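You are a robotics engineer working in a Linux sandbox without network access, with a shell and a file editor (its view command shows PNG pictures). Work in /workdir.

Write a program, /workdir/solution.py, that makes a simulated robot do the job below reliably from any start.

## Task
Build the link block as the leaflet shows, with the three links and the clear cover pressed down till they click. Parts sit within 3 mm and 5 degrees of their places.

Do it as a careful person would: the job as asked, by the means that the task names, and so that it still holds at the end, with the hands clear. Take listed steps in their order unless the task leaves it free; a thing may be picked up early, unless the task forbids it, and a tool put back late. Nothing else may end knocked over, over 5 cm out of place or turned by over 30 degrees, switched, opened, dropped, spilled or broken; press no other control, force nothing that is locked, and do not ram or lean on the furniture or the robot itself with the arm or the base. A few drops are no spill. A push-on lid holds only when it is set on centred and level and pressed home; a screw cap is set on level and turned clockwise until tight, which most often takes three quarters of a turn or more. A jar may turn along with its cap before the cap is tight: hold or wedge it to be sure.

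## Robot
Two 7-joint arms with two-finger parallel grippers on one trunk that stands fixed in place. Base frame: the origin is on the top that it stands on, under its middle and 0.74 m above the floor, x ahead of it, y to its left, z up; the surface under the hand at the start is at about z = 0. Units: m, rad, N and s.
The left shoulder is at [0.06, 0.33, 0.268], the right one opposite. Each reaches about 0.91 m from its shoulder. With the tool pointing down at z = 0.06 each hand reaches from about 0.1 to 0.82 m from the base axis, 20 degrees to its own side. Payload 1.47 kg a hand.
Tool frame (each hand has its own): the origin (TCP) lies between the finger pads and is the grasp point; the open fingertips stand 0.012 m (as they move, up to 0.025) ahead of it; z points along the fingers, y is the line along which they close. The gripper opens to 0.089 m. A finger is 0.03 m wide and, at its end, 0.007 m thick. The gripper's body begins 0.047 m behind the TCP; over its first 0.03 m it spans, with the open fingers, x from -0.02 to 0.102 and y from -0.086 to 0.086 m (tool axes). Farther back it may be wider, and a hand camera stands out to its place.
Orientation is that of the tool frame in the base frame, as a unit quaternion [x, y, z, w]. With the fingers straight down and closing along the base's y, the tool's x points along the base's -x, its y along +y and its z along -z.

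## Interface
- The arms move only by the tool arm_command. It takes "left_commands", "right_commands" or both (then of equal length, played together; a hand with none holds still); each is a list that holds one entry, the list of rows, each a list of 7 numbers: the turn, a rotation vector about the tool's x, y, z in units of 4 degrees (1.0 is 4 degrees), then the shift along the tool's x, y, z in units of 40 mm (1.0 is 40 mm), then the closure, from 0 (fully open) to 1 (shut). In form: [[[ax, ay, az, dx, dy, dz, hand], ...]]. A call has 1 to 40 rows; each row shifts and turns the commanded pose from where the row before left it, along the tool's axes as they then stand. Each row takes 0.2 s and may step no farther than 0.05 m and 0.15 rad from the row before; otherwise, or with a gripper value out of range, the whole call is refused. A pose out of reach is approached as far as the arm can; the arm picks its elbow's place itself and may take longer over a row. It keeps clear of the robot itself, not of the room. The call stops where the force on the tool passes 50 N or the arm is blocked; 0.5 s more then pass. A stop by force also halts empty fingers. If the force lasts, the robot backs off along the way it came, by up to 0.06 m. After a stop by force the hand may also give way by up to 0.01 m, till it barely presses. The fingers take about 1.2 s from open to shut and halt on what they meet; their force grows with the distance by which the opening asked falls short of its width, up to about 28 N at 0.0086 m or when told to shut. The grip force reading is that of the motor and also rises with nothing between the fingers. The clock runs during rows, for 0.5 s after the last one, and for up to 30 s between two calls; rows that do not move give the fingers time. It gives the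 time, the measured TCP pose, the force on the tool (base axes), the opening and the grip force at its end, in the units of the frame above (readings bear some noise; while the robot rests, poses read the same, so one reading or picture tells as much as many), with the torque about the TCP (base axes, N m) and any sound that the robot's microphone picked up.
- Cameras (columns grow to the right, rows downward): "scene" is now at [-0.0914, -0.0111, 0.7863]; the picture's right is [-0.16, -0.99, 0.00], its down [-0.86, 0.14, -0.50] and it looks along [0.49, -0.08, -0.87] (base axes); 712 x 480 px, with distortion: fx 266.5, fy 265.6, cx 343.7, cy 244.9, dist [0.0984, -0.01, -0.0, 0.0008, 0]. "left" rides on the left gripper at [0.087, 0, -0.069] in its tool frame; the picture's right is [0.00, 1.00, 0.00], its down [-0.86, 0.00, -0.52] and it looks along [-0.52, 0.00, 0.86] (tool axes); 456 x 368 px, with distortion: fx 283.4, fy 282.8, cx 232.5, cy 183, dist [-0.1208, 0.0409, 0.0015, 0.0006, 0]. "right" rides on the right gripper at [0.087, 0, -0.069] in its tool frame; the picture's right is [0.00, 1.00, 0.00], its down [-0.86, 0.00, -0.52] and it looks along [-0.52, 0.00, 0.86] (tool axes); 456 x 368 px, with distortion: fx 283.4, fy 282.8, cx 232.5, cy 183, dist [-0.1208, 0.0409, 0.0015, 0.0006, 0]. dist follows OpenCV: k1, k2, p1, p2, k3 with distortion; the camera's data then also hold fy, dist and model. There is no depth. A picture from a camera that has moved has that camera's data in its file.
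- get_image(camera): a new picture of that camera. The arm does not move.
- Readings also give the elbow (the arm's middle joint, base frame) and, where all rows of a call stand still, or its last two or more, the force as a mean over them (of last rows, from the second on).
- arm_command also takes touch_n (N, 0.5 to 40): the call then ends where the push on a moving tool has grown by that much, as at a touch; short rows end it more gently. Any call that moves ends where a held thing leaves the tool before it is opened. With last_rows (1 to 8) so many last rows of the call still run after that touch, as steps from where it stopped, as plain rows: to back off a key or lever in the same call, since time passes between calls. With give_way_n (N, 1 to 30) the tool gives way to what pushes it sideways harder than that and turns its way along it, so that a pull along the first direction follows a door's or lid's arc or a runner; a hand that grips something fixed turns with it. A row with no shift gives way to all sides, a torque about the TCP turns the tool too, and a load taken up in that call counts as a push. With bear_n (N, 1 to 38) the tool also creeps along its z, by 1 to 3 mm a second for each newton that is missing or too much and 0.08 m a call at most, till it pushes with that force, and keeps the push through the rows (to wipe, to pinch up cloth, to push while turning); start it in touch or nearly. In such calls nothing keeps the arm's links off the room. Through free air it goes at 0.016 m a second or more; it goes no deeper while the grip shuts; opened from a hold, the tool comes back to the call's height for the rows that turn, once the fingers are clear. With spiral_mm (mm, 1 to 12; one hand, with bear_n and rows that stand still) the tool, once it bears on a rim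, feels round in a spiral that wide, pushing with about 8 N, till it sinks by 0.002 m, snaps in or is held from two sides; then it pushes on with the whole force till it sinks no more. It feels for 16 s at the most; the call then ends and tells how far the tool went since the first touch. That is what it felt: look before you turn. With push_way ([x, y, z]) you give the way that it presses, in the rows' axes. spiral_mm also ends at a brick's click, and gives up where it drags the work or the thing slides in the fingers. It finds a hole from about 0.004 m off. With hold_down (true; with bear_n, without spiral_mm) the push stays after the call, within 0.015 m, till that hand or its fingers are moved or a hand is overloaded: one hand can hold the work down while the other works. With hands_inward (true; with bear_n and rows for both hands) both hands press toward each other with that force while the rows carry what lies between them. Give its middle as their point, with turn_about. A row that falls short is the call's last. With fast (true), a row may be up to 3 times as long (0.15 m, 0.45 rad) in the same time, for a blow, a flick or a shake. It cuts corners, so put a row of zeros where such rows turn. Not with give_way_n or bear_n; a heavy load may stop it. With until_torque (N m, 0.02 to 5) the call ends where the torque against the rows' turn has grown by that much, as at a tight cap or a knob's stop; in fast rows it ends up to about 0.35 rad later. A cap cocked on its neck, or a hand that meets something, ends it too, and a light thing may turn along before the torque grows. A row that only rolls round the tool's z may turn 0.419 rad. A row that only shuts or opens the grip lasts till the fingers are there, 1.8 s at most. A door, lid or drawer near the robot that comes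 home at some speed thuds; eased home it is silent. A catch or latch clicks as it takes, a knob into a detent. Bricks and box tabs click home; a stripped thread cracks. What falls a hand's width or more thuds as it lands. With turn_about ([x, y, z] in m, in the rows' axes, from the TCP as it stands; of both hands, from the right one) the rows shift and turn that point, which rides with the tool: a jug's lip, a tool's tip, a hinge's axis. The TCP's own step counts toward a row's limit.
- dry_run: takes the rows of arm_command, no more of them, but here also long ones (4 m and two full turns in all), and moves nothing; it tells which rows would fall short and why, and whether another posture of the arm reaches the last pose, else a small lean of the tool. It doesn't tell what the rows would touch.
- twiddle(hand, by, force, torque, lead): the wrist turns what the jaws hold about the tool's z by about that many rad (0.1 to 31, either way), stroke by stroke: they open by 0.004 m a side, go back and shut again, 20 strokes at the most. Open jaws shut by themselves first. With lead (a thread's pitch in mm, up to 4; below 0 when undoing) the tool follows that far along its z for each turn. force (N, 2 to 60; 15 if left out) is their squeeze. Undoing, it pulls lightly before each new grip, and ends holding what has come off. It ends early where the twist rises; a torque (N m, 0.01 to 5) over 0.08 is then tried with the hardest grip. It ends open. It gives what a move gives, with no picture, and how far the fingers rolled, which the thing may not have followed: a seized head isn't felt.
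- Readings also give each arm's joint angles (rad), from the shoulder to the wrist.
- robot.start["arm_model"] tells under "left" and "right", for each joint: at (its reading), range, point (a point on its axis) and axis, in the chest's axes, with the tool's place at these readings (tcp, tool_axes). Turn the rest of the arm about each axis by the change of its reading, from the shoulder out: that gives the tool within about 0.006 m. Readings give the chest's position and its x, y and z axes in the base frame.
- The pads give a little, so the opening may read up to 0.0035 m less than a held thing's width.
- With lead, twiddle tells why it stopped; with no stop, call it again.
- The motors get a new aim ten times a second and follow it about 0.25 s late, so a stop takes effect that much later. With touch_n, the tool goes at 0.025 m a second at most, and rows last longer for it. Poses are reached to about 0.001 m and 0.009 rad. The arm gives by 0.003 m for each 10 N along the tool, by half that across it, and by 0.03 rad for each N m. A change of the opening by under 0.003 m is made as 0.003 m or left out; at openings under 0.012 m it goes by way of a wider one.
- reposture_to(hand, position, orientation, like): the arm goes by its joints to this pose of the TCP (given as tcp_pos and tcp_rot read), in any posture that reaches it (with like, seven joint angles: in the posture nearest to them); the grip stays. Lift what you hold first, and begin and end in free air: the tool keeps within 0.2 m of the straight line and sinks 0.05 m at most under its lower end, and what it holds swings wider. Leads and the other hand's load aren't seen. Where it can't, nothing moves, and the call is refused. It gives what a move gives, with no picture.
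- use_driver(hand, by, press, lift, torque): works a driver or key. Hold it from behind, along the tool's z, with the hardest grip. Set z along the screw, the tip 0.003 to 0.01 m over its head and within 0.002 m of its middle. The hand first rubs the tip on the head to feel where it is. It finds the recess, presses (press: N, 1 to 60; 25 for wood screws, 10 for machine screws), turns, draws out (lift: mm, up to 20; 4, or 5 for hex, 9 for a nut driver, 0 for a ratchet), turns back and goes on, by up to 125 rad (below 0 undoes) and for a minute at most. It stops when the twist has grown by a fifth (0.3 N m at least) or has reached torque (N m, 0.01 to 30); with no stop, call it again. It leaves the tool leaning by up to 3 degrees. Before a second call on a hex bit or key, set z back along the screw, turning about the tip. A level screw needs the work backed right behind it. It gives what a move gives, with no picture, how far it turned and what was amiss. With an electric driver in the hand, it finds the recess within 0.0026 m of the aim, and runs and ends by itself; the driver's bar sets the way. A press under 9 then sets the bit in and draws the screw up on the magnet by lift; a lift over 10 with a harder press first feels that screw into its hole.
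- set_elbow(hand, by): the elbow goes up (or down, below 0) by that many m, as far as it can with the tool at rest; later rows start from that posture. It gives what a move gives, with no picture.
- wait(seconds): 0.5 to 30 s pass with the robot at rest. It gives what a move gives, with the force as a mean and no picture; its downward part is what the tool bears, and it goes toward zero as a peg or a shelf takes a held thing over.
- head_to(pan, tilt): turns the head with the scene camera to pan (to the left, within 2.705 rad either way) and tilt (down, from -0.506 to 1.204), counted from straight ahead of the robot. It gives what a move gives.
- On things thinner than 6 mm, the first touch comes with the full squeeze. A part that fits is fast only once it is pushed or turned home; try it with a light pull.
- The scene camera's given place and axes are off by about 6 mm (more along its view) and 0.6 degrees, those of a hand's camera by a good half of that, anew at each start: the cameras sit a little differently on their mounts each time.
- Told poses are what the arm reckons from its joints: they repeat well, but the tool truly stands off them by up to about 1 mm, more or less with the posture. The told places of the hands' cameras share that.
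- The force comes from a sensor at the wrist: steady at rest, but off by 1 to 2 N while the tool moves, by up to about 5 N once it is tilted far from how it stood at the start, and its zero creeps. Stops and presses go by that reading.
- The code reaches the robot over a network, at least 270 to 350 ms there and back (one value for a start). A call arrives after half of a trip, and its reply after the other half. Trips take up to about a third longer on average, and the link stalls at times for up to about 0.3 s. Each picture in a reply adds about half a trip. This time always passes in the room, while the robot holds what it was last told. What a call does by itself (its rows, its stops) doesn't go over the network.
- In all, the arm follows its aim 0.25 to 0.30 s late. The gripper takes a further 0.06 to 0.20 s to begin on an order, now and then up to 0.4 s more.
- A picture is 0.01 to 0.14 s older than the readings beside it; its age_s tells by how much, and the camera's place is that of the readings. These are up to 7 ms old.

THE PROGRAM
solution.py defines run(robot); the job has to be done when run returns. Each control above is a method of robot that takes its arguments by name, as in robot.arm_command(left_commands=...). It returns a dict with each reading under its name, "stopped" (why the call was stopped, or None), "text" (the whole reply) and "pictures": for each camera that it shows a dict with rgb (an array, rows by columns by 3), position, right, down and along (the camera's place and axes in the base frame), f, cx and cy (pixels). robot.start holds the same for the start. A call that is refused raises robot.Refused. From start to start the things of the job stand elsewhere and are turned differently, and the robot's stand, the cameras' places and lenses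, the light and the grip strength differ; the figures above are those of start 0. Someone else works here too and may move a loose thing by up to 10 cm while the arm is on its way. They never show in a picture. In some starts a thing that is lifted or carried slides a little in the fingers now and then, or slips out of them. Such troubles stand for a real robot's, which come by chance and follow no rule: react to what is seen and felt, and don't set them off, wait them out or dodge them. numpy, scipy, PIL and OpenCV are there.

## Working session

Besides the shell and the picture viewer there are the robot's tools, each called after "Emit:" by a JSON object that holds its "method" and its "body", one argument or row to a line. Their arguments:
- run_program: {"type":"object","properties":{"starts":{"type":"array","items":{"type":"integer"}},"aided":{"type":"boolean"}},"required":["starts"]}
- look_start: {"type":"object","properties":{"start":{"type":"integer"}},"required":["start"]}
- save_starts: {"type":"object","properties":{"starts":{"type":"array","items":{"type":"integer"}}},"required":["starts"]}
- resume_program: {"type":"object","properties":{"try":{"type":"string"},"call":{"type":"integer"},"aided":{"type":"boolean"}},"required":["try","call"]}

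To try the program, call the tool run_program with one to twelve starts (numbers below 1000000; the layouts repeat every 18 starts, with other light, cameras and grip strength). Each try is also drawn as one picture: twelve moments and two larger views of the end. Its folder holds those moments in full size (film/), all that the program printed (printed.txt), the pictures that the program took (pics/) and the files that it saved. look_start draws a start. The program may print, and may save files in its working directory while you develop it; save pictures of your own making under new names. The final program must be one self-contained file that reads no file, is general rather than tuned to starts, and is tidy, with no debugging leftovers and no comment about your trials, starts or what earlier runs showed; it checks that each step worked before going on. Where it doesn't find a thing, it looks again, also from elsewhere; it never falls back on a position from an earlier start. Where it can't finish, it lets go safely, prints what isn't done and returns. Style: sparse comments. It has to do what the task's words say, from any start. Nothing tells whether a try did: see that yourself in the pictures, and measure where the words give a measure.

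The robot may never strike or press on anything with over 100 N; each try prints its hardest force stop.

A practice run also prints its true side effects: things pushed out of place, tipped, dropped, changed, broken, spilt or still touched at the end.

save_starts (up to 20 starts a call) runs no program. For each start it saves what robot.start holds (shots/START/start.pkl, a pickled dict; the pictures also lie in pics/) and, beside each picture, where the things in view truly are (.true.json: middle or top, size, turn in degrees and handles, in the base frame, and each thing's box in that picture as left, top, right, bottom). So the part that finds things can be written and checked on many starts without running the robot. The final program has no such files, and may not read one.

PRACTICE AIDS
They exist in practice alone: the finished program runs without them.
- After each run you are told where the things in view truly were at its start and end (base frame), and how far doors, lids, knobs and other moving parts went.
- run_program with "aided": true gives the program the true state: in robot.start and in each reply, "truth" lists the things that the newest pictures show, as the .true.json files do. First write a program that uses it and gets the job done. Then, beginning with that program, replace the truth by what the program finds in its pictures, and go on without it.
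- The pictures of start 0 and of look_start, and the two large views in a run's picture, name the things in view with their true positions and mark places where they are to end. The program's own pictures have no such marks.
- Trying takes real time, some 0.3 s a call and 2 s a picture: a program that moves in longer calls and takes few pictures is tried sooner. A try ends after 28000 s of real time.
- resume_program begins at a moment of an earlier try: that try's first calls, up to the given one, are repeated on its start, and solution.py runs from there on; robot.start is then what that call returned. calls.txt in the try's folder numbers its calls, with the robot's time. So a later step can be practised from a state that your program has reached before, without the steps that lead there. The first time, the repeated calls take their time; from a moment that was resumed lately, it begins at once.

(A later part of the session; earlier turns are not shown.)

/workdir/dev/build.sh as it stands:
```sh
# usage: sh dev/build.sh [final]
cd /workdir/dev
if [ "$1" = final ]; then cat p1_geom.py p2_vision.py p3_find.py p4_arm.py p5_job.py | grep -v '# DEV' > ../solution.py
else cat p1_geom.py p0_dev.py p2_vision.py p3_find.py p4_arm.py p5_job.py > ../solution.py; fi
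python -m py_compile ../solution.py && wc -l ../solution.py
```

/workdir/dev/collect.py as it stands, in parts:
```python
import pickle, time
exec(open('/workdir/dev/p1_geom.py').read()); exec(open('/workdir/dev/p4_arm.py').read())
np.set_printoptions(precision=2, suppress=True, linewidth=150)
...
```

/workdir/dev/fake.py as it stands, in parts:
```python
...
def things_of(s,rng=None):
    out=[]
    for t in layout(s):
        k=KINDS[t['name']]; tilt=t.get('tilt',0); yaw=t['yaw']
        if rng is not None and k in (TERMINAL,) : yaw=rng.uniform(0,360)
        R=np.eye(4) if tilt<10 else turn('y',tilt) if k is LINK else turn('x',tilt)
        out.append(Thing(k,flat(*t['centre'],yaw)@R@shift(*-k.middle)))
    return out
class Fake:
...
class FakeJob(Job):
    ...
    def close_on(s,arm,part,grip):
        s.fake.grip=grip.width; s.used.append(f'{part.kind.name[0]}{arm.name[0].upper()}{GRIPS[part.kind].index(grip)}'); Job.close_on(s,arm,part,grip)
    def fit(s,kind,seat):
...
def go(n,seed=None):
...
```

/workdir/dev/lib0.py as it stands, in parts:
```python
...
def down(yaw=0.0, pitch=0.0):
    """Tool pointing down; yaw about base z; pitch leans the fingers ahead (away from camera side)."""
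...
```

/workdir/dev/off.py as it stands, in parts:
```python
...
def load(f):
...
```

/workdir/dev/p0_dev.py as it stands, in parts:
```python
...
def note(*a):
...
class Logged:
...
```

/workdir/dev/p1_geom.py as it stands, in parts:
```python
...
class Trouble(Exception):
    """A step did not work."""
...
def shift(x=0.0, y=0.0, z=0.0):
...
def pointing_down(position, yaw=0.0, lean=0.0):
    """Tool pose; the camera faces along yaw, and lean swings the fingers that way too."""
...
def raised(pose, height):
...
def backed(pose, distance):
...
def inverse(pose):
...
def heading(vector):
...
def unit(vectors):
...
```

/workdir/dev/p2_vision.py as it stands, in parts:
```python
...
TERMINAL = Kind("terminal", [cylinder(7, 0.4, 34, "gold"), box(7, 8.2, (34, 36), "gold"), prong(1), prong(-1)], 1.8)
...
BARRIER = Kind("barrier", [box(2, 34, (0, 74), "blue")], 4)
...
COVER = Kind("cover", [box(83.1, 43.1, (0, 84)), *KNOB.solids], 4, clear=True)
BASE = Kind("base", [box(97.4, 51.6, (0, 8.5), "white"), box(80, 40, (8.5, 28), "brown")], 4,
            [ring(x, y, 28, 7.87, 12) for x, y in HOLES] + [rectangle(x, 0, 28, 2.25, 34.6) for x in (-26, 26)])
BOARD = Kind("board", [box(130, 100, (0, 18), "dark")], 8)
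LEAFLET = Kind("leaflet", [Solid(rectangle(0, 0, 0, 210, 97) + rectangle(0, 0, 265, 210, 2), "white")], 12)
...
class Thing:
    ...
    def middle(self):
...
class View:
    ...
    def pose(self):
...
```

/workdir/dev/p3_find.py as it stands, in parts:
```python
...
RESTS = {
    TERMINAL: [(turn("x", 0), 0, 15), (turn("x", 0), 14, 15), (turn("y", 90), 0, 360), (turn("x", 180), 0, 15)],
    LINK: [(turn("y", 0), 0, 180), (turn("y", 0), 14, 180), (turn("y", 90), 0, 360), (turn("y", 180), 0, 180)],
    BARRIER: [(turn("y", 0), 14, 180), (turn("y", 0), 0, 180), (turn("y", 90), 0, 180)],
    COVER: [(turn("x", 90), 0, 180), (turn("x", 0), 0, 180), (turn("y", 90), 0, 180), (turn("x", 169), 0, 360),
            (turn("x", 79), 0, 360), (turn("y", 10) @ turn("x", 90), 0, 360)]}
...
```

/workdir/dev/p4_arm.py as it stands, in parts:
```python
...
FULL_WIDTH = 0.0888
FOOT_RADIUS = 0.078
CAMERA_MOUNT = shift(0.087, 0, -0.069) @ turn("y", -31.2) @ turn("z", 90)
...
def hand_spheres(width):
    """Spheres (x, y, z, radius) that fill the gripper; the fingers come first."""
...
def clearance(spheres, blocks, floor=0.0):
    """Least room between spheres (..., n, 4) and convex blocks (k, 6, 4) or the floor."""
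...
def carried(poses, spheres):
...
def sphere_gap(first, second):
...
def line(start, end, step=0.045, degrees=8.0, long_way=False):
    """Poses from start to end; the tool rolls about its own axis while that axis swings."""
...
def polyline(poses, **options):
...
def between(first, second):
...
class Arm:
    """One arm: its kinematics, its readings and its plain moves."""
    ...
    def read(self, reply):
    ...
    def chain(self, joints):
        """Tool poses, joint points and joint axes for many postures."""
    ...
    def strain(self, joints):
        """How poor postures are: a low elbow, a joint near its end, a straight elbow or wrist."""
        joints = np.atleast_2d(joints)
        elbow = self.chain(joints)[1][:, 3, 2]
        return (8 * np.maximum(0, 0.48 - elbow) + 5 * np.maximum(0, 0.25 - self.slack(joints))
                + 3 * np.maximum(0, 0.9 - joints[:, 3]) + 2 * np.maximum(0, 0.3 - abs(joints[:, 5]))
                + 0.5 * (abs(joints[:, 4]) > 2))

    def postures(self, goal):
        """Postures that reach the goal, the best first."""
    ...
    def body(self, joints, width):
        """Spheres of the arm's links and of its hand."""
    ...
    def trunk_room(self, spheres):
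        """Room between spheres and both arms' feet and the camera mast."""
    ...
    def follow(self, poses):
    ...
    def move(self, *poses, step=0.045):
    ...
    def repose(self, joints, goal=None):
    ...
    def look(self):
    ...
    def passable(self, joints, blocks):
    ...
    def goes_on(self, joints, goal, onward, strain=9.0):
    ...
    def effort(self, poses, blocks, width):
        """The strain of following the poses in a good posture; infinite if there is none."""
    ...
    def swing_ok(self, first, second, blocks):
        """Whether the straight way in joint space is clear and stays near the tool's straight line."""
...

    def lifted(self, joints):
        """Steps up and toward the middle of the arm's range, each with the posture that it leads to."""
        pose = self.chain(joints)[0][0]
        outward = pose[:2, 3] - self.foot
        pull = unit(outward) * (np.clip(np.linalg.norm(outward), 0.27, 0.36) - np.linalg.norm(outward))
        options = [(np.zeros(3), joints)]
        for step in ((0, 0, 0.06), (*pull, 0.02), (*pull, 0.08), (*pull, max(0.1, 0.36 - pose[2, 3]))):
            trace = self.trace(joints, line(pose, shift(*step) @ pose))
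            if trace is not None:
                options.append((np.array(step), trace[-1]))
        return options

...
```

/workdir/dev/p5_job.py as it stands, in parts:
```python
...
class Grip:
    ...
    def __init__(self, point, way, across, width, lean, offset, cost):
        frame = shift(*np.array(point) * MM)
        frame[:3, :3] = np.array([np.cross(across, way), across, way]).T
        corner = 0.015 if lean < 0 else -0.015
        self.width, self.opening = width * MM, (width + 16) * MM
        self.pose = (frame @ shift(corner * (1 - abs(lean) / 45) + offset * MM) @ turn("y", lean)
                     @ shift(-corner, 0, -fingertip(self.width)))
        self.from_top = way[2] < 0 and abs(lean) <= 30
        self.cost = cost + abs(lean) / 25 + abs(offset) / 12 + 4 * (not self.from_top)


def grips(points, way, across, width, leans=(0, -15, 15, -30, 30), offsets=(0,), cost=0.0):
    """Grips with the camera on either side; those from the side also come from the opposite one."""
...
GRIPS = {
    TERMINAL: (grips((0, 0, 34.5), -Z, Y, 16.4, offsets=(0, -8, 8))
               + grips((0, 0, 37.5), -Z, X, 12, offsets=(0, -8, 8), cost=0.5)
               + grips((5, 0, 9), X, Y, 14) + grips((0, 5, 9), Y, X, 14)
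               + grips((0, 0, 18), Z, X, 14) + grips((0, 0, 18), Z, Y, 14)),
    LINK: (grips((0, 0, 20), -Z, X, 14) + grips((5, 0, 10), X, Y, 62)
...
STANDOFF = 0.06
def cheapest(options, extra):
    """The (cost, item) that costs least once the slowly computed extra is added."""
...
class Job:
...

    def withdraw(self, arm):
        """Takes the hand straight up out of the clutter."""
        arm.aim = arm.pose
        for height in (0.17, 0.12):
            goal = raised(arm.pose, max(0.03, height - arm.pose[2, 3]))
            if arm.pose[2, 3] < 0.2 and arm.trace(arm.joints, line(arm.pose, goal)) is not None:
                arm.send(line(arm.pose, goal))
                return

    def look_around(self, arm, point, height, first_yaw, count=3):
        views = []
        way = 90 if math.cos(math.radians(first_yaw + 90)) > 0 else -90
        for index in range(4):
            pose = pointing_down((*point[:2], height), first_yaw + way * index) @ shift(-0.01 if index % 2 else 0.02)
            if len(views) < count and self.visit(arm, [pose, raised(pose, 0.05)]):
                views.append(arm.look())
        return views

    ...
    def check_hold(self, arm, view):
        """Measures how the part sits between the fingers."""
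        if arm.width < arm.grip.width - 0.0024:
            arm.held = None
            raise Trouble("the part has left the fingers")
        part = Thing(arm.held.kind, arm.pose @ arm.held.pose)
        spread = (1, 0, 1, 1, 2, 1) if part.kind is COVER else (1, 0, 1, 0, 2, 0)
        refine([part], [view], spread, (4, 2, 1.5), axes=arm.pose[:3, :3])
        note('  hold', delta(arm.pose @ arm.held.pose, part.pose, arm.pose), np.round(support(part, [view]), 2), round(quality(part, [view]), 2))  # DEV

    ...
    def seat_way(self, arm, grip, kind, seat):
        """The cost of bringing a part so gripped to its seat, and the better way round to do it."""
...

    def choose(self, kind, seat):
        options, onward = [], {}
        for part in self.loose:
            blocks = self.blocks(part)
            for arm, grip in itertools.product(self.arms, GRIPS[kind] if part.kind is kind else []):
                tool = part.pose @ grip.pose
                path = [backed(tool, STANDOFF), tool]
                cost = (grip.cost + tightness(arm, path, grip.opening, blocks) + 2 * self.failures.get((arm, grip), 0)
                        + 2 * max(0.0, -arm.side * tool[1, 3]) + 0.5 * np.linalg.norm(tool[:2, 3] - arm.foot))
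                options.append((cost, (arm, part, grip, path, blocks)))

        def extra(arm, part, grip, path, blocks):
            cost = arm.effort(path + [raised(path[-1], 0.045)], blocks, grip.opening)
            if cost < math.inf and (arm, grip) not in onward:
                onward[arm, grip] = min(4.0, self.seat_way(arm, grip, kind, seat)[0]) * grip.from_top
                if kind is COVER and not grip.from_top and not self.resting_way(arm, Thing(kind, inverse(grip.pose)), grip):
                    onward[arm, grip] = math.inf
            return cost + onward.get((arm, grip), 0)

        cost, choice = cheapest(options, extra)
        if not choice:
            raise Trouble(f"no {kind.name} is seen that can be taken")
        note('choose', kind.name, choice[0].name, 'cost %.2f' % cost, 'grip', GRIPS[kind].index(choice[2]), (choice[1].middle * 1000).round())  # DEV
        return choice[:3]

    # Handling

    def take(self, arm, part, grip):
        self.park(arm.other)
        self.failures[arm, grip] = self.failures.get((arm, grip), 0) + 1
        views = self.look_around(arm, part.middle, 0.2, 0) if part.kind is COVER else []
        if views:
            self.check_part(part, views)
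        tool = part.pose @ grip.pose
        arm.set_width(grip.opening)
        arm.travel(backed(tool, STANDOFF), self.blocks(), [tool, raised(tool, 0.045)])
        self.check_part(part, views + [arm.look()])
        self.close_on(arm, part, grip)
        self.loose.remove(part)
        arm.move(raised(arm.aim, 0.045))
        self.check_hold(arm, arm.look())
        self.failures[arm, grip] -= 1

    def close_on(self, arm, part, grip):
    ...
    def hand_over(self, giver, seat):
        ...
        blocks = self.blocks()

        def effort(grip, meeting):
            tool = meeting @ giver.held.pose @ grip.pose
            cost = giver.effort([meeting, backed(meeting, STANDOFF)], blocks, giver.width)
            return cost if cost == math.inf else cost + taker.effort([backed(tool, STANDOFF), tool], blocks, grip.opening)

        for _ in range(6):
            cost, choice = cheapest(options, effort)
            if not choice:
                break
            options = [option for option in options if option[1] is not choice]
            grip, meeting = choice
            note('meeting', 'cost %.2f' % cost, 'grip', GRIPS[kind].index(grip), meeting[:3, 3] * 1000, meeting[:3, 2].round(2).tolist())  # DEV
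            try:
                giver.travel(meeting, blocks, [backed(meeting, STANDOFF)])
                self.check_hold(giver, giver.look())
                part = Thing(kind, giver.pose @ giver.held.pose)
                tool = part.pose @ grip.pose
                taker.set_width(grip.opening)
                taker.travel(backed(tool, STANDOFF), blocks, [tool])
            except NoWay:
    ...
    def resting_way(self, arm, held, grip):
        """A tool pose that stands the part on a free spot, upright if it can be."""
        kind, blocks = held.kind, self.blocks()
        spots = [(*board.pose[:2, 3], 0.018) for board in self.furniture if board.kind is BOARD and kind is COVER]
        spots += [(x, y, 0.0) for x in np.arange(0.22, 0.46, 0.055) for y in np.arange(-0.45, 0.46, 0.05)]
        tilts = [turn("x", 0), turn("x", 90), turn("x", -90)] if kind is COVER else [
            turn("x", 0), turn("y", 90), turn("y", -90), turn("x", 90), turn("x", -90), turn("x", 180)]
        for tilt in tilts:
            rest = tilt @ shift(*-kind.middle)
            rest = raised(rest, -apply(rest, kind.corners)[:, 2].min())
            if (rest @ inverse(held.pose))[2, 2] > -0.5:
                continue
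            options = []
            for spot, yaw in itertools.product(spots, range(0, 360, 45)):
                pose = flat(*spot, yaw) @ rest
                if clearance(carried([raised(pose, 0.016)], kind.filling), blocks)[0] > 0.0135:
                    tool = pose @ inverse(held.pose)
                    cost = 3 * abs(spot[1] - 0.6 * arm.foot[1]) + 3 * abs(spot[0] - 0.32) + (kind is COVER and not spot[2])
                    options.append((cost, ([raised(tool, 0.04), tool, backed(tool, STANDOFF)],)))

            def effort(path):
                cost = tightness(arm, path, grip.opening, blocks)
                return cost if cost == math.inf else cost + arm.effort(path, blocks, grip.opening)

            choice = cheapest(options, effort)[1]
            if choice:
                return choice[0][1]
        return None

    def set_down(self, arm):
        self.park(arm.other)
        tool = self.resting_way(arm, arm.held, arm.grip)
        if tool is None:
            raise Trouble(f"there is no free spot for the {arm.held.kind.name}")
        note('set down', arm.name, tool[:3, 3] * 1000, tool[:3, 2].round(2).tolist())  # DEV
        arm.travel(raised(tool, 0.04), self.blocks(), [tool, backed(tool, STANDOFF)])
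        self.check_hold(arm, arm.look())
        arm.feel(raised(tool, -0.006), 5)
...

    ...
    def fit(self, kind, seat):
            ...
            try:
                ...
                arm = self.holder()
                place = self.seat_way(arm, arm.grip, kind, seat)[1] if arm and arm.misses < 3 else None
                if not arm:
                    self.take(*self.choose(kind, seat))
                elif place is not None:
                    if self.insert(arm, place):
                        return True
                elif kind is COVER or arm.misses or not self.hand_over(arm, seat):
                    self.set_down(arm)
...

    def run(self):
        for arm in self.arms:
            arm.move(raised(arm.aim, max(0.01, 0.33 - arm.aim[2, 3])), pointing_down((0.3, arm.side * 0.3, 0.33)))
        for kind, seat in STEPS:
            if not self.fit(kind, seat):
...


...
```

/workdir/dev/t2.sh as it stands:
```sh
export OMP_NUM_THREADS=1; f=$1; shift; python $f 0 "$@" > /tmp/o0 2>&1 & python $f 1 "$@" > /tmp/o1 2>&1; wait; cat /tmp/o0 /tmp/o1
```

```bash
cd /workdir; python - <<'E'
import pickle
L=pickle.load(open('dev/layouts.pkl','rb'))
for s,T in L.items():
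    print(s,len([t for t in T if t['name']!='duster']),[(t['centre'],t.get('size'),t.get('foot_top_z')) for t in T if t['name']=='duster'])
E
sed -i "s/    for t in layout(s):/    for t in layout(s):\n        if t['name'] not in KINDS: continue/" dev/fake.py; sh dev/t2.sh dev/fake.py 2>&1 | grep -v "is built" | cut -c1-220
```

```text
0 16 [([0.321, -0.684, 0.017], None, None)]
1 16 [([0.271, -0.684, 0.017], None, None)]
2 16 [([0.271, -0.534, 0.017], None, None)]
3 16 [([0.271, -0.634, 0.017], None, None)]
4 16 [([0.321, -0.534, 0.017], None, None)]
5 16 []
6 16 [([0.271, -0.534, 0.017], None, None)]
7 16 [([0.321, -0.584, 0.017], None, None)]
8 16 []
9 16 [([0.321, -0.584, 0.017], None, None)]
10 16 [([0.321, -0.534, 0.017], None, None)]
11 16 [([0.221, -0.584, 0.017], None, None)]
12 16 []
13 16 []
14 16 []
15 16 [([0.321, -0.634, 0.017], None, None)]
16 16 [([0.221, -0.684, 0.017], None, None)]
17 16 []
Traceback (most recent call last):
  File "/workdir/dev/fake.py", line 85, in <module>
    for n in list(ns)[int(sys.argv[1])::2]: go(n,int(sys.argv[3]) if len(sys.argv)>3 else None)
                                            ~~^^^^^^^^^^^^^^^^^^^^^^^^^^^^^^^^^^^^^^^^^^^^^^^^^
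  File "/workdir/dev/fake.py", line 80, in go
    t=time.time(); j.run()
                   ~~~~~^^
  File "/workdir/solution.py", line 1501, in run
    if not self.fit(kind, seat):
           ~~~~~~~~^^^^^^^^^^^^
  File "/workdir/dev/fake.py", line 71, in fit
    return Job.fit(s,kind,seat)
           ~~~~~~~^^^^^^^^^^^^^
  File "/workdir/solution.py", line 1479, in fit
    self.take(*self.choose(kind, seat))
               ~~~~~~~~~~~^^^^^^^^^^^^
  File "/workdir/solution.py", line 1287, in choose
    cost, choice = cheapest(options, extra)
                   ~~~~~~~~^^^^^^^^^^^^^^^^
  File "/workdir/solution.py", line 1073, in cheapest
    best = min(best, (cost + extra(*item), item), key=lambda option: option[0])
                             ~~~~~^^^^^^^
  File "/workdir/solution.py", line 1283, in extra
    if kind is COVER and not grip.from_top and not self.resting_way(arm, Thing(kind, inverse(grip.pose)), grip):
                                                   ~~~~~~~~~~~~~~~~^^^^^^^^^^^^^^^^^^^^^^^^^^^^^^^^^^^^^^^^^^^^
ValueError: The truth value of an array with more than one element is ambiguous. Use a.any() or a.all()
Traceback (most recent call last):
  File "/workdir/dev/fake.py", line 85, in <module>
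    for n in list(ns)[int(sys.argv[1])::2]: go(n,int(sys.argv[3]) if len(sys.argv)>3 else None)
                                            ~~^^^^^^^^^^^^^^^^^^^^^^^^^^^^^^^^^^^^^^^^^^^^^^^^^
  File "/workdir/dev/fake.py", line 80, in go
    t=time.time(); j.run()
                   ~~~~~^^
  File "/workdir/solution.py", line 1501, in run
    if not self.fit(kind, seat):
           ~~~~~~~~^^^^^^^^^^^^
  File "/workdir/dev/fake.py", line 71, in fit
    return Job.fit(s,kind,seat)
           ~~~~~~~^^^^^^^^^^^^^
  File "/workdir/solution.py", line 1479, in fit
    self.take(*self.choose(kind, seat))
               ~~~~~~~~~~~^^^^^^^^^^^^
  File "/workdir/solution.py", line 1287, in choose
    cost, choice = cheapest(options, extra)
                   ~~~~~~~~^^^^^^^^^^^^^^^^
  File "/workdir/solution.py", line 1073, in cheapest
    best = min(best, (cost + extra(*item), item), key=lambda option: option[0])
                             ~~~~~^^^^^^^
  File "/workdir/solution.py", line 1283, in extra
    if kind is COVER and not grip.from_top and not self.resting_way(arm, Thing(kind, inverse(grip.pose)), grip):
                                                   ~~~~~~~~~~~~~~~~^^^^^^^^^^^^^^^^^^^^^^^^^^^^^^^^^^^^^^^^^^^^
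ValueError: The truth value of an array with more than one element is ambiguous. Use a.any() or a.all()
```

```bash
cd /workdir; python - <<'E'
s=open('dev/p5_job.py').read()
s=s.replace('''                if kind is COVER and not grip.from_top and not self.resting_way(arm, Thing(kind, inverse(grip.pose)), grip):
                    onward[arm, grip] = math.inf
''','''                if kind is COVER and not grip.from_top:
                    onward[arm, grip] = self.resting_way(arm, Thing(kind, inverse(grip.pose)), grip)[0]
''')
s=s.replace('''        """A tool pose that stands the part on a free spot, upright if it can be."""''','''        """The cost of setting the part on a free spot, upright if it can be, and the tool's pose there."""''')
s=s.replace('''        for tilt in tilts:
            rest = tilt''','''        for rank, tilt in enumerate(tilts):
            rest = tilt''')
s=s.replace('''            choice = cheapest(options, effort)[1]
            if choice:
                return choice[0][1]
        return None
''','''            cost, choice = cheapest(options, effort)
            if choice:
                return cost + 3 * bool(rank), choice[0][1]
        return math.inf, None
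''')
s=s.replace("tool = self.resting_way(arm, arm.held, arm.grip)\n","tool = self.resting_way(arm, arm.held, arm.grip)[1]\n")
s=s.replace("np.arange(-0.45, 0.46, 0.05)","np.arange(-0.35, 0.41, 0.05)")
open('dev/p5_job.py','w').write(s)
E
sh dev/build.sh; sh dev/t2.sh dev/fake.py 2>&1 | grep -v "is built" | cut -c1-220
```

```text
1523 ../solution.py
0 cpu 6 sim 488 swings 17 tL0 tL0 tL0 tL0 tR0 tL90 tR15 lL0 lL10 lR0 lL36 lL10 lR0 bR0 bR5 cR11 cR2 []
cover: the left hand finds no clear way
cover: the left hand finds no clear way
cover: the left hand finds no clear way
cover: the left hand finds no clear way
cover: the left hand finds no clear way
cover: the left hand finds no clear way
cover: the left hand finds no clear way
cover: the left hand finds no clear way
Not fitted: cover
2 cpu 27 sim 408 swings 26 tL15 tL0 tL15 tL15 tL15 tL33 lL5 lL5 lL10 lR0 bL0 bR1 cL4 []
4 cpu 6 sim 436 swings 10 tL15 tL15 tL6 tL15 tL0 tL18 lL0 lL10 lR0 lL10 lR5 bR0 bR5 cR9 cR2 []
barrier: the right hand finds no clear way
6 cpu 8 sim 456 swings 20 tL0 tL0 tR0 tL3 tR3 tL54 lL5 lL5 lL15 lR2 bR0 bR7 cR4 cR2 [(2, 'right', [0.06, -0.82, 0.04, 2.41, 0.03, 1.55, -3.06])]
8 cpu 5 sim 418 swings 5 tL0 tL0 tL15 tL0 tL0 tL6 lL0 lL10 lR0 lL10 lR0 bR0 bR5 cR4 cR0 []
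10 cpu 9 sim 476 swings 25 tL15 tL15 tL15 tL0 tL0 tL15 lL0 lL1 lL30 lR5 bR0 bR5 cR28 cR9 cR2 []
12 cpu 4 sim 366 swings 15 tL0 tL15 tL0 tL0 tL15 tL3 lL5 lL0 lL0 bR7 bR7 cR0 []
barrier: the right hand finds no clear way
barrier: the right hand finds no clear way
14 cpu 24 sim 478 swings 15 tL0 tL0 tL15 tL15 tR0 tL6 lL0 lL10 lR0 lL37 lR0 bR0 bR5 cR11 cR0 []
barrier: the right hand finds no clear way
16 cpu 8 sim 469 swings 22 tL0 tL15 tL0 tL0 tL45 tL3 lL0 lR10 lL0 lR11 lL5 bR0 bR3 cR4 cR1 []
1 cpu 6 sim 448 swings 16 tL0 tL0 tL0 tR0 tL15 tL4 lL0 lL10 lR5 lR30 lL0 bR0 bR1 cR9 cR3 []
3 cpu 9 sim 464 swings 25 tL0 tL0 tL0 tL0 tL0 tL33 lL0 lL0 lL10 lR5 bR0 bR0 cR34 cR8 cR2 []
5 cpu 6 sim 386 swings 8 tL15 tL0 tL0 tL0 tL0 tL15 lL0 lL0 lL10 lR0 bR0 bR5 cR11 cR3 []
7 cpu 7 sim 470 swings 13 tR0 tL15 tL0 tL15 tR0 tL6 lL0 lL10 lR0 lL15 lR2 bR5 bR5 cL4 cL0 []
barrier: no barrier is seen that can be taken
barrier: no barrier is seen that can be taken
barrier: no barrier is seen that can be taken
barrier: no barrier is seen that can be taken
barrier: no barrier is seen that can be taken
barrier: no barrier is seen that can be taken
barrier: no barrier is seen that can be taken
barrier: no barrier is seen that can be taken
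Not fitted: barrier, cover
9 cpu 4 sim 309 swings 11 tL0 tL0 tL15 tL0 tL6 tL6 lL0 lL0 lL56 lR5 bR1 []
terminal: no terminal is seen that can be taken
terminal: no terminal is seen that can be taken
terminal: no terminal is seen that can be taken
terminal: no terminal is seen that can be taken
terminal: no terminal is seen that can be taken
terminal: no terminal is seen that can be taken
terminal: no terminal is seen that can be taken
terminal: no terminal is seen that can be taken
Not fitted: terminal, link, link, link, barrier, barrier, cover
11 cpu 4 sim 206 swings 12 tR0 tL0 tL15 tR0 tL6 []
13 cpu 8 sim 456 swings 10 tR15 tL15 tL0 tR15 tL30 tL30 lL0 lL0 lL30 lR0 bR0 bR7 cR28 cR4 cR0 []
15 cpu 5 sim 425 swings 4 tL15 tL0 tL15 tR0 tL0 tL15 lL0 lL15 lR1 lL35 lR0 bR5 bR5 cR4 cR3 []
17 cpu 8 sim 454 swings 19 tL0 tL0 tL15 tL0 tR0 tL0 lL0 lL0 lL10 lR0 bR5 bR7 cR28 cR9 cR0 []
```

```bash
cd /workdir; for n in 2 6 14 16; do echo "== $n"; grep -B3 -m1 TROUBLE tmp/fake/notes$n.txt | cut -c1-200; done; cat > dev/t_b.py <<'E'
exec(open('/workdir/dev/fake.py').read().split("if __name__")[0])
def job(n):
    f=Fake(n); j=FakeJob(Logged(f)); j.fake=f; j.T=things_of(n); j.used=[]
    j.base=[t for t in j.T if t.kind is BASE][0]; j.furniture=[t for t in j.T if t.kind in(BOARD,LEAFLET)]; j.loose=[t for t in j.T if t.kind in RESTS]
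    return j
def why(j,arm,part,sel=None):
    blocks=j.blocks(part)
    for i,g in enumerate(GRIPS[part.kind]):
        tool=part.pose@g.pose; path=[backed(tool,STANDOFF),tool]
        if tool[2,2]>-0.4 or (sel and i not in sel): continue
        sp=carried([path[0],*polyline(path,step=0.015)],hand_spheres(g.opening))
        c,t=clearance(sp,blocks).min()*1000,arm.trunk_room(sp).min()*1000
        if c>-8 and t>-8: print(i,tool[:3,2].round(2).tolist(),'cam',round(heading(tool[:3,0])),'clear %.1f trunk %.1f'%(c,t),'effort',arm.effort(path+[raised(tool,.045)],blocks,g.opening),len(arm.postures(tool)))
if __name__=='__main__':
    j=job(9); j.loose=[t for t in j.loose if t.kind in (COVER,BARRIER)]
    b=min([t for t in j.loose if t.kind is BARRIER],key=lambda t:t.middle[1]); j.loose=[b]+[t for t in j.loose if t.kind is COVER]; print(b.middle,[t.pose.round(2).tolist() for t in j.loose[1:]])
    why(j,j.arms[1],b)
    j=job(11); b=min([t for t in j.loose if t.kind is TERMINAL],key=lambda t:t.middle[0]); j.loose=[b]; print(b.middle*1000,heading(b.pose[:3,0]))
    why(j,j.arms[0],b)
E
python dev/t_b.py
```

```text
== 2
169/373 choose cover left cost 6.89 grip 4 [ 356. -193.   62.]
180/405   grip w 27.2 (0.0 0.0 0.0|-0.0 0.0 -0.0) [0 0 0]
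181/406 set down left [280.  307.3 134.5] [0.0, -0.71, -0.71]
181/406 TROUBLE the left hand finds no clear way
== 6
142/316   seated (0.0 0.0 0.0|0.0 0.0 0.0) 1 True
142/316 choose barrier right cost 1.58 grip 0 [ 244. -346.   41.]
149/330   grip w 4.0 (0.0 0.0 0.0|-0.0 0.0 0.0) [0 0 0]
150/331 TROUBLE the right hand finds no clear way
== 14
163/358   seated (0.0 0.0 0.0|0.0 0.0 0.0) 1 False
163/358 choose barrier right cost 1.27 grip 5 [ 312. -350.   41.]
168/368   grip w 4.0 (-0.0 -0.0 0.0|0.0 -0.0 0.0) [0 0 0]
169/369 TROUBLE the right hand finds no clear way
== 16
149/334   seated (0.0 0.0 0.0|0.0 0.0 0.0) 1 True
149/334 choose barrier right cost 1.57 grip 0 [ 190. -435.   41.]
156/353   grip w 4.0 (0.0 0.0 -0.0|0.0 -0.0 0.0) [0 0 0]
157/354 TROUBLE the right hand finds no clear way
[ 0.3 -0.4  0. ] [[[1.0, -0.0, 0.03, 0.33], [0.03, 0.0, -1.0, -0.38], [0.0, 1.0, 0.0, 0.06], [0.0, 0.0, 0.0, 1.0]]]
0 [0.0, 0.0, -1.0] cam 4 clear -3.7 trunk 86.6 effort 0.7074432754757876 23
1 [-0.26, -0.02, -0.97] cam 4 clear -3.8 trunk 114.2 effort 0.0 22
2 [0.26, 0.02, -0.97] cam 4 clear -3.8 trunk 42.3 effort 0.5 10
3 [-0.5, -0.03, -0.87] cam 4 clear -3.8 trunk 125.2 effort 0.0 23
4 [0.5, 0.03, -0.87] cam 4 clear -4.0 trunk 2.8 effort inf 2
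5 [0.0, 0.0, -1.0] cam -176 clear -3.7 trunk 41.3 effort 0.6626015208069158 15
6 [0.26, 0.02, -0.97] cam -176 clear -3.8 trunk 9.3 effort 0.5 6
7 [-0.26, -0.02, -0.97] cam -176 clear -3.8 trunk 64.9 effort 0.0 19
9 [-0.5, -0.03, -0.87] cam -176 clear -3.8 trunk 93.6 effort 0.0 19
18 [0.06, -0.86, -0.5] cam -86 clear -1.7 trunk 62.8 effort 0.5385587751372833 22
[127. 393.  25.] -156.0
11 [-0.46, -0.2, -0.87] cam 24 clear 17.5 trunk -2.4 effort inf 24
```

```bash
cd /workdir; python - <<'E'
s=open('dev/p5_job.py').read()
s=s.replace('''    TERMINAL: (grips((0, 0, 34.5), -Z, Y, 16.4, offsets=(0, -8, 8))
               + grips((0, 0, 37.5), -Z, X, 12, offsets=(0, -8, 8), cost=0.5)
''','''    TERMINAL: (grips((0, 0, 34), -Z, Y, 16.4, (0, -15, 15), (0, -7, 7))
               + grips((0, 0, 37.5), -Z, X, 12, (0, -15, 15), (0, -7, 7), 0.5)
               + grips((0, 0, 28), -Z, Y, 16.4, (-30, 30, -38, 38), (0, -6, 6, -12, 12))
               + grips((0, 0, 28), -Z, X, 14.1, (-30, 30, -38, 38), (0, -6, 6, -12, 12), 0.5)
''')
s=s.replace("abs(lean) <= 30","abs(lean) < 40")
s=s.replace('''        arm.move(raised(arm.aim, 0.045))
        self.check_hold(arm, arm.look())
        self.failures''','''        arm.move(raised(arm.aim, 0.045))
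        self.withdraw(arm)
        self.check_hold(arm, arm.look())
        self.failures''')
a=s.index('    def withdraw'); b=s.index('    def look_around')
s=s[:a]+'''    def withdraw(self, arm):
        """Takes the hand straight up until it and its load are clear of everything."""
        blocks = self.blocks()
        for height in (0, 0.025, 0.05, 0.08, 0.12):
            poses = line(arm.aim, raised(arm.aim, height))
            trace = arm.trace(arm.joints, poses)
            if trace is not None and arm.passable(trace[-1], blocks):
                if height:
                    arm.follow(poses)
                return

'''+s[b:]
s=s.replace('''            arm.move(raised(arm.aim, max(0.01, 0.33 - arm.aim[2, 3])), pointing_down((0.3, arm.side * 0.3, 0.33)))
''','''            arm.move(raised(arm.aim, max(0.01, 0.33 - arm.aim[2, 3])))
''')
s=s.replace('''        cost, choice = cheapest(options, extra)
        if not choice:
            raise Trouble(f"no {kind.name} is seen that can be taken")
        note(''','''        cost, choice = cheapest(options, extra)
        if not choice:
            return None
        note(''')
s=s.replace('''        return choice[:3]
''','''        return choice[:3]

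    def make_room(self, kind):
        """Moves away the nearest loose part that may be in the fingers' way."""
        wanted = [part for part in self.loose if part.kind is kind]
        rooms = [(clearance(carried([part.pose], kind.filling), np.array([other.block]), -1.0)[0], index)
                 for part in wanted for index, other in enumerate(self.loose) if other.kind is not kind]
        for room, index in sorted(rooms):
            other = self.loose[index]
            choice = self.choose([other], None) if room < 0.05 else None
            if choice:
                self.take(*choice)
                return self.set_down(choice[0])
        raise Trouble(f"no {kind.name} is seen that can be taken")
''')
s=s.replace('''    def choose(self, kind, seat):
        options, onward = [], {}
        for part in self.loose:
            blocks = self.blocks(part)
            for arm, grip in itertools.product(self.arms, GRIPS[kind] if part.kind is kind else []):
''','''    def choose(self, parts, seat):
        """The arm, part and grip that serve best for the seat, or with no seat for setting it down."""
        options, onward = [], {}
        for part in parts:
            blocks = self.blocks(part)
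            for arm, grip in itertools.product(self.arms, GRIPS[part.kind]):
''')
s=s.replace('''                onward[arm, grip] = min(4.0, self.seat_way(arm, grip, kind, seat)[0]) * grip.from_top
                if kind is COVER and not grip.from_top:
                    onward[arm, grip] = self.resting_way(arm, Thing(kind, inverse(grip.pose)), grip)[0]
''','''                if seat is None or part.kind is COVER and not grip.from_top:
                    onward[arm, grip] = self.resting_way(arm, Thing(part.kind, inverse(grip.pose)), grip)[0]
                else:
                    onward[arm, grip] = min(4.0, self.seat_way(arm, grip, part.kind, seat)[0]) * grip.from_top
''')
s=s.replace("note('choose', kind.name, choice[0].name, 'cost %.2f' % cost, 'grip', GRIPS[kind].index(choice[2])","note('choose', choice[1].kind.name, choice[0].name, 'cost %.2f' % cost, 'grip', choice[2].tag")
s=s.replace("'grip', GRIPS[kind].index(grip)","'grip', grip.tag")
s=s.replace('''        self.from_top =''','''        self.tag = f"{'TSB'[int(way[2]) + 1]}{width:.0f}{'+' if sum(across) > 0 else '-'}" + (f"/{lean}" if lean else "") + (f"o{offset}" if offset else "")  # DEV
        self.from_top =''')
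s=s.replace('''                if not arm:
                    self.take(*self.choose(kind, seat))
''','''                if not arm:
                    choice = self.choose([part for part in self.loose if part.kind is kind], seat)
                    self.take(*choice) if choice else self.make_room(kind)
''')
s=s.replace("if arm and arm.misses < 3 else None","if arm and arm.held.kind is kind and arm.misses < 3 else None")
s=s.replace("elif kind is COVER or arm.misses or not","elif arm.held.kind is not kind or kind is COVER or arm.misses or not")
s=s.replace('''                        arm.held = None
                    self.withdraw(arm)''','''                        arm.held = None
                    arm.aim = arm.pose
                    self.withdraw(arm)''')
open('dev/p5_job.py','w').write(s)
s=open('dev/p4_arm.py').read()
s=s.replace("FOOT_RADIUS = 0.078","FOOT_RADIUS = 0.077")
open('dev/p4_arm.py','w').write(s)
s=open('dev/fake.py').read()
s=s.replace("{GRIPS[part.kind].index(grip)}",":{grip.tag}")
open('dev/fake.py','w').write(s)
E
sh dev/build.sh; sh dev/t2.sh dev/fake.py 2>&1 | grep -v "is built" | uniq | cut -c1-260
```

```text
1546 ../solution.py
0 cpu 8 sim 479 swings 13 tL:T16+ tL:T16+ tL:T16+ tL:T16+ tR:T16+ tL:S14+ tR:T16+ lL:T14+ lL:S62+ lR:T14+ lL:S44-/-15 lL:S62+ lR:T14+ bR:T4+ bR:T4- cR:T27-/55 cR:T27+ []
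cover: the left hand finds no clear way
Not fitted: cover
2 cpu 29 sim 407 swings 28 tL:T16- tL:T16+ tL:T16- tL:T16- tL:T16- tL:T12+/-15 lL:T14- lL:T14- lL:S62+ lR:T14+ bL:T4+ bR:T4+/-15 cL:T27+/-45 []
4 cpu 8 sim 428 swings 11 tL:T16- tL:T16- tL:T16+/15 tL:T16- tL:T16+ tL:T16-/-15 lL:T14+ lL:S62+ lR:T14+ lL:S62+ lR:T14+ bR:T4+ bR:T4- cR:T27-/45 cR:T27+ []
barrier: the right hand finds no clear way
Not fitted: barrier, barrier, cover
6 cpu 41 sim 321 swings 14 tL:T16+ tL:T16+ tR:T16+ tL:T16+/-15 tR:T16+/-15 tL:T14-/-30 lL:T14- lL:T14- lL:S62- lR:T14+/15 bR:T4+ []
8 cpu 8 sim 431 swings 6 tL:T16+ tL:T16+ tL:T16- tL:T16+ tL:T16+ tL:T16+/15 lL:T14+ lL:S62+ lR:T14+ lL:S62+ lR:T14+ bR:T4+ bR:T4- cR:T27+/-45 cR:T27+ []
10 cpu 11 sim 478 swings 25 tL:T16- tL:T16+ tL:T16- tL:T16+ tL:T16+ tL:T16- lL:T14+ lL:T14+/-15 lL:S44+ lR:T14- bR:T4+ bR:T4- cR:B2-/-35 cR:T27-/45 cR:T27+ []
12 cpu 6 sim 361 swings 15 tL:T16- tL:T16- tL:T16+ tL:T16+ tL:T16- tL:T16+/-15 lL:T14- lL:T14+ lL:T14+ bR:T4-/15 bR:T4-/15 cR:T27+ []
14 cpu 9 sim 475 swings 14 tL:T16+ tL:T16- tL:T16- tL:T16- tR:T16+ tL:T16+/15 lL:T14+ lL:S62+ lR:T14+ lL:S44-/15 lR:T14+ bR:T4+ bR:T4- cR:T27-/55 cR:T27+ []
barrier: the right hand finds no clear way
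Not fitted: barrier, barrier, cover
16 cpu 42 sim 352 swings 16 tL:T16+ tL:T16- tL:T16+ tL:T16+ tL:T12- tL:T16+/-15 lL:T14+ lR:S62+ lL:T14+ lR:S62+/-15 lL:T14- bR:T4+ []
1 cpu 8 sim 444 swings 13 tL:T16+ tL:T16+ tL:T16+ tR:T16+ tL:T16- tL:T16-/38 lL:T14+ lL:S62+ lR:T14- lR:S44+ lL:T14+ bR:T4+ bR:T4+/-15 cR:T27-/45 cR:T27- []
3 cpu 11 sim 461 swings 26 tL:T16+ tL:T16+ tL:T16+ tL:T16+ tL:T16+ tL:T12+/-15 lL:T14+ lL:T14+ lL:S62+ lR:T14- bR:T4+ bR:T4+ cR:B2+/-35 cR:T27-/-45 cR:T27+ []
5 cpu 8 sim 395 swings 9 tL:T16+ tL:T16+ tL:T16+ tL:T16+ tL:T16+ tL:T16- lL:T14+ lL:T14+ lL:S62+ lR:T14+ bR:T4+ bR:T4- cR:T27-/55 cR:T27- []
7 cpu 9 sim 462 swings 5 tR:T16+ tL:T16- tL:T16+ tL:T16- tR:T16+ tL:T16+/15 lL:T14+ lL:S62+ lR:T14+ lL:S62- lR:T14+/-15 bR:T4- bR:T4- cL:T27+/-45 cL:T27+ []
9 cpu 8 sim 413 swings 15 tL:T16+ tL:T16+ tL:T16- tL:T16+ tL:T16+/15 tL:T16+/15 lL:T14+ lL:T14+ lL:B3-/-15 lR:T14- bR:T4+/-15 cR:T27+/-45 bR:T4- cL:T27+ []
11 cpu 11 sim 464 swings 23 tR:T16+ tL:T16+ tL:T16- tR:T16+ tL:T16+/15 tL:T16+/-38o12 lL:T14+ lL:T14+/-15 lL:S62- lR:T14+/15 bR:T4+ bR:T4-/30 cL:T27+/-45 cR:T27+ []
13 cpu 11 sim 455 swings 12 tR:T16- tL:T16- tL:T16+ tR:T16- tL:T12+ tL:T12+ lL:T14+ lL:T14+ lL:S44+ lR:T14+ bR:T4+ bR:T4-/15 cR:B2-/-35 cR:T27+/-45 cR:T27+ []
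15 cpu 8 sim 421 swings 5 tL:T16+ tL:T16- tL:T16- tR:T16+ tL:T16+o-7 tL:T16- lL:T14+ lL:S62- lR:T14+/-15 lL:S44- lR:T14+ bR:T4- bR:T4- cR:T27+/-45 cR:T27- []
17 cpu 11 sim 452 swings 19 tL:T16+ tL:T16+ tL:T16- tL:T16+ tR:T16+ tL:T16+ lL:T14+ lL:T14+ lL:S62+ lR:T14+ bR:T4- bR:T4-/15 cR:B2-/-35 cR:T27-/45 cR:T27+ []
```

```bash
cd /workdir; cat > dev/t_c.py <<'E'
exec(open('/workdir/dev/fake.py').read().split("if __name__")[0])
old=Arm.travel
def explain(s,joints,blocks):
    links,hand=s.body(joints,s.width); o=s.other.body(s.other.joints,s.other.width)
    d=dict(trunkH=s.trunk_room(hand).min(),trunkL=s.trunk_room(links[:,4:]).min()+.02,links=clearance(links,blocks).min()-.01,hand=clearance(hand,blocks).min()-.008,other=sphere_gap(np.concatenate([links,hand],1),np.vstack([o[0][0],o[1][0]])).min()-.008)
    if s.held:
        load=carried(s.chain(joints)[0]@s.held.pose,s.held.kind.filling); d.update(load=clearance(load,blocks).min()-.008,loadT=s.trunk_room(load).min()+.006)
    return {k:round(float(v*1000),1) for k,v in d.items() if v<0}
def travel(s,goal,blocks,onward=(),posture=None):
    try: return old(s,goal,blocks,onward,posture)
    except NoWay:
        if not onward: raise
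        print('from',s.pose[:3,3]*1000,s.pose[:3,2].round(2).tolist(),s.joints.round(2).tolist(),explain(s,s.joints,blocks)); print('to',goal[:3,3]*1000,goal[:3,2].round(2).tolist())
        for st,j in s.lifted(s.joints): print('  lift',st*1000,explain(s,between(s.joints,j),blocks))
        for p in s.postures(goal)[:6]: print('  ',p.round(2).tolist(),s.goes_on(p,goal,onward),explain(s,p,blocks),explain(s,between(s.lifted(s.joints)[-1][1],s.lifted(p)[-1][1]),blocks))
        raise SystemExit
Arm.travel=travel
for n in eval(sys.argv[1]):
    try: go(n,int(sys.argv[2]) if len(sys.argv)>2 else None)
    except SystemExit: pass
E
python dev/t_c.py "[2,6,16]"
```

```text
from [ 291.8 -188.5  114.3] [0.71, -0.05, -0.71] [1.25, 0.41, 0.14, 1.99, -1.16, 0.91, 2.13] {}
to [280.  307.3 174.5] [0.0, -0.71, -0.71]
  lift [0. 0. 0.] {}
  lift [ 0.  0. 60.] {}
  lift [-84.9 189.9  20. ] {'trunkL': -41.1, 'load': -11.5}
  lift [-84.9 189.9  80. ] {'trunkL': -41.2}
  lift [-84.9 189.9 245.7] {'trunkL': -41.1}
   [-0.56, -0.56, -0.01, 2.81, 0.64, 1.42, 0.72] True {} {'trunkL': -41.1}
   [-0.54, -0.56, -0.04, 2.81, 0.63, 1.42, 0.73] True {} {'trunkL': -41.1}
   [-0.69, -0.56, 0.1, 2.81, 0.68, 1.46, 0.68] True {} {'trunkL': -41.1}
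   [-0.29, -0.59, -0.28, 2.83, 0.54, 1.34, 0.83] True {} {'trunkL': -41.1}
   [-0.28, -0.59, -0.29, 2.83, 0.53, 1.34, 0.84] True {} {'trunkL': -41.1}
   [-0.27, -0.6, -0.3, 2.83, 0.53, 1.34, 0.84] True {} {'trunkL': -41.1}
from [ 244. -346.  138.] [0.0, -0.0, -1.0] [-1.03, -0.47, 0.7, 2.67, -2.75, -0.88, 2.43] {}
to [213.   19.8 188.8] [0.0, -0.0, -1.0]
  lift [0. 0. 0.] {}
  lift [ 0.  0. 60.] {}
  lift [85.1 -7.4 20. ] {'load': -50.0}
  lift [85.1 -7.4 80. ] {'load': -27.9}
  lift [ 85.1  -7.4 222. ] {'load': -19.7}
   [1.1, -0.25, 0.05, 2.42, 0.02, 0.97, 2.23] True {} {}
   [0.98, -0.25, 0.17, 2.42, 0.05, 0.97, 2.2] True {} {}
   [0.79, -0.26, 0.35, 2.42, 0.11, 0.98, 2.15] True {} {}
   [1.39, -0.25, -0.22, 2.42, -0.07, 0.97, 2.3] True {} {}
   [0.65, -0.28, 0.49, 2.41, 0.16, 0.98, 2.11] True {} {}
   [1.43, -0.26, -0.26, 2.42, -0.08, 0.97, 2.31] True {} {}
from [ 190. -435.  138.] [0.0, -0.0, -1.0] [-1.53, -0.52, 0.6, 2.72, -2.78, -0.89, 1.91] {}
to [ 208.1 -101.3  188.8] [-0.0, 0.0, -1.0]
  lift [0. 0. 0.] {}
  lift [ 0.  0. 60.] {}
  lift [ 80.1 -64.9  20. ] {'load': -26.5}
  lift [ 80.1 -64.9  80. ] {'load': -27.4}
  lift [ 80.1 -64.9 222. ] {'load': -17.6}
   [1.02, -0.68, -0.02, 2.74, -0.02, 1.08, 2.32] True {} {}
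   [0.85, -0.68, 0.14, 2.74, 0.1, 1.08, 2.22] True {} {}
   [0.82, -0.68, 0.16, 2.74, 0.11, 1.08, 2.2] True {} {}
   [0.59, -0.72, 0.37, 2.73, 0.27, 1.11, 2.06] True {} {}
   [1.2, -0.69, -0.19, 2.74, -0.13, 1.09, 2.42] True {} {}
   [0.45, -0.76, 0.5, 2.72, 0.37, 1.14, 1.97] True {} {}
```

```bash
cd /workdir; python - <<'E'
s=open('dev/p4_arm.py').read()
a=s.index('    def lifted'); b=s.index('    def travel')
s=s[:a]+'''    def lifted(self, joints, blocks):
        """Clear steps up and toward the middle of the arm's range, each with the posture that it leads to."""
        pose = self.chain(joints)[0][0]
        outward = backed(pose, 0.15)[:2, 3] - self.foot
        pull = unit(outward) * (np.clip(np.linalg.norm(outward), 0.28, 0.38) - np.linalg.norm(outward))
        high = max(0.12, 0.34 - pose[2, 3])
        options = [([], joints)]
        for steps in ([(0, 0, 0.06)], [(*pull, 0.03)], [(0, 0, 0.06), (*pull, 0.09)], [(0, 0, 0.11), (*pull, high)]):
            trace = self.trace(joints, polyline([pose] + [shift(*step) @ pose for step in steps]))
            if trace is not None and self.passable(trace[1:], blocks):
                options.append(([shift(*step) for step in steps], trace[-1]))
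        return options

    def swing(self, goal, target, blocks):
        """Goes to the target posture: rows out, joint moves across, rows in. False if there is no way."""
        def routes(first, last):
            mean = (first + last) / 2
            high = np.array([mean[0] + 0.8 * mean[2], -0.42, 0, 2.05, 0, 1.45, mean[6]])
            return [first, last], [first, mean, last], [first, high, last]

        ends = self.lifted(target, blocks)
        for _ in range(5):
            starts = self.lifted(self.joints, blocks)
            pairs = sorted(itertools.product(range(len(starts)), range(len(ends))), key=sum)
            ways = ((starts[i][0], stops, ends[j][0]) for i, j in pairs for stops in routes(starts[i][1], ends[j][1]))
            for out, stops, into in ways:
                if all(self.swing_ok(a, b, blocks) for a, b in zip(stops, stops[1:])):
                    break
            else:
                return False
            if out:
                self.move(*[step @ self.aim for step in out])
            poses = [step @ goal for step in into[::-1]] + [goal]
            if all(self.repose(joints) for joints in stops[1:-1]) and self.repose(stops[-1], poses[0]):
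                if into:
                    self.move(*poses[1:])
                return True
        return False

'''+s[b:]
s=s.replace("+ 0.5 * (abs(joints[:, 4]) > 2))","+ 1.5 * (abs(joints[:, 4]) > 2))")
open('dev/p4_arm.py','w').write(s)
s=open('dev/t_c.py').read()
s=s.replace("for st,j in s.lifted(s.joints): print('  lift',st*1000,explain(s,between(s.joints,j),blocks))","print('  lifts',len(s.lifted(s.joints,blocks)))").replace("s.lifted(s.joints)[-1][1],s.lifted(p)[-1][1]","s.lifted(s.joints,blocks)[-1][1],s.lifted(p,blocks)[-1][1]")
open('dev/t_c.py','w').write(s)
E
sh dev/build.sh; sh dev/t2.sh dev/fake.py 2>&1 | grep -v "is built" | uniq | cut -c1-260
```

```text
1550 ../solution.py
0 cpu 8 sim 469 swings 11 tL:T16+ tL:T16+ tL:T16+ tL:T16+ tR:T16+ tL:S14+ tR:T16+ lL:T14+ lL:S62+ lR:T14+ lR:S44-/-15 lR:S62- lL:T14+/15 bR:T4- bR:T4- cR:T27-/55 cR:T27+ []
2 cpu 9 sim 446 swings 15 tL:T16- tL:T16+ tR:T16- tR:T16- tL:T16-/-30 tL:T14+/-30 lL:T14- lL:T14- lL:S62+ lR:T14+ bL:T4+ bR:T4+/-15 cL:T27+/-45 cL:T27+ []
4 cpu 8 sim 421 swings 3 tL:T16- tL:T16- tL:T16+/15 tL:T16+/15 tR:T16+ tR:T16+ lL:T14+ lL:S62+ lR:T14- lL:S62+ lR:T14+ bR:T4+ bR:T4- cR:T27-/45 cR:T27+ []
6 cpu 9 sim 432 swings 12 tL:T16+ tR:T16+ tL:T16+/-15 tR:T16+/-15 tL:T16-/30 tL:T14-/-30 lL:T14- lL:T14- lL:S62- lR:T14+/15 bR:T4-/15 bR:T4-/15 cR:T27+/-45 cR:T27+ []
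8 cpu 8 sim 432 swings 8 tL:T16+ tL:T16+ tL:T16- tL:T16+ tL:T16+ tL:T16+/15 lL:T14+ lL:S62+ lR:T14+ lL:S62+ lR:T14+ bR:T4+ bR:T4- cR:T27+/-45 cR:T27+ []
10 cpu 11 sim 459 swings 10 tL:T16- tL:T16+ tL:T16- tL:T16-/15 tR:T16- tL:T16+/-30 lL:T14+ lL:T14+/-15 lL:S44+ lR:T14- bR:T4+ bR:T4- cR:B2-/-35 cR:T27-/45 cR:T27+ []
12 cpu 7 sim 362 swings 7 tL:T16- tL:T16- tR:T16- tL:T16+/-15 tR:T16+ tR:T16+ lL:T14- lL:T14+ lL:T14+ bR:T4-/15 bR:T4-/15 cR:T27+ []
14 cpu 9 sim 462 swings 10 tL:T16+ tL:T16- tL:T16- tL:T16- tR:T16+ tL:T16+/15 lL:T14+ lL:S62+/-30 lR:T14+ lL:S44-/15 lR:T14+ bR:T4+ bR:T4- cR:T27-/55 cR:T27+ []
16 cpu 8 sim 460 swings 19 tL:T16+ tL:T16- tL:T16+ tL:T16+ tL:T16+o7 tL:T16+ lL:T14+ lR:S62+ lL:T14+ lR:S62+/-15 lL:T14- bR:T4+/-30 bR:T4+/-15 cR:T27+/-45 cR:T27- []
1 cpu 8 sim 437 swings 11 tL:T16+ tL:T16+ tL:T16+ tR:T16+ tL:T16-/-30 tL:T16-/38 lL:T14+ lL:S62+ lR:T14- lR:S44+ lL:T14+ bR:T4+ bR:T4+/-15 cR:T27-/45 cR:T27- []
3 cpu 11 sim 458 swings 13 tL:T16+ tL:T16+ tL:T16+ tL:T16+ tR:T16+ tL:T14-/38 lL:T14+ lL:T14+ lR:S62+ lL:T14+ bR:T4+/-15 bR:T4-/15 cR:B2+/-35 cR:T27-/-45 cR:T27+ []
5 cpu 8 sim 403 swings 9 tL:T16+ tL:T16+ tL:T16+ tL:T16+ tR:T16+ tL:T16-/-30 lL:T14+ lL:T14+ lL:S62+ lR:T14+ bR:T4+ bR:T4- cR:T27-/55 cR:T27- []
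7 cpu 9 sim 468 swings 6 tR:T16+ tL:T16- tL:T16+ tL:T16- tR:T16+ tL:T16+/15 lL:T14+ lL:S62+ lR:T14+ lR:S62+ lL:T14+ bR:T4- bR:T4- cL:T27+/-45 cL:T27+ []
9 cpu 9 sim 402 swings 8 tL:T16+ tL:T16+ tL:T16+/15 tL:T16+/15 tL:T16+/30 tL:T16-/30 lL:T14+ lL:T14+ lL:B3-/-15 lR:T14- bR:T4+/-15 cR:T27+/-45 bR:T4- cL:T27- []
terminal: the right hand finds no clear way
Not fitted: terminal, terminal, terminal, link, link, link, barrier, barrier, cover
11 cpu 13 sim 151 swings 5 tR:T16+ tR:T16+ tL:T16-/-15 tR:T16- []
13 cpu 10 sim 456 swings 14 tR:T16- tL:T16- tL:T16+ tR:T16- tL:T12+ tL:T12+ lL:T14+ lL:T14+ lL:S44+ lR:T14+ bR:T4+ bR:T4-/15 cR:B2-/-35 cR:T27+/-45 cR:T27+ []
15 cpu 7 sim 421 swings 6 tL:T16+ tL:T16- tL:T16- tR:T16+ tL:T16+o-7 tL:T16- lL:T14+ lL:S62- lR:T14+/-15 lL:S44- lR:T14+ bR:T4- bR:T4- cR:T27+/-45 cR:T27- []
17 cpu 10 sim 470 swings 22 tL:T16+ tL:T16+ tL:T16- tR:T16+ tL:T16- tR:T16- lL:T14+ lL:T14+ lL:S62+ lR:T14+ bR:T4- bR:T4-/15 cR:B2-/-35 cR:T27-/45 cR:T27+ []
```

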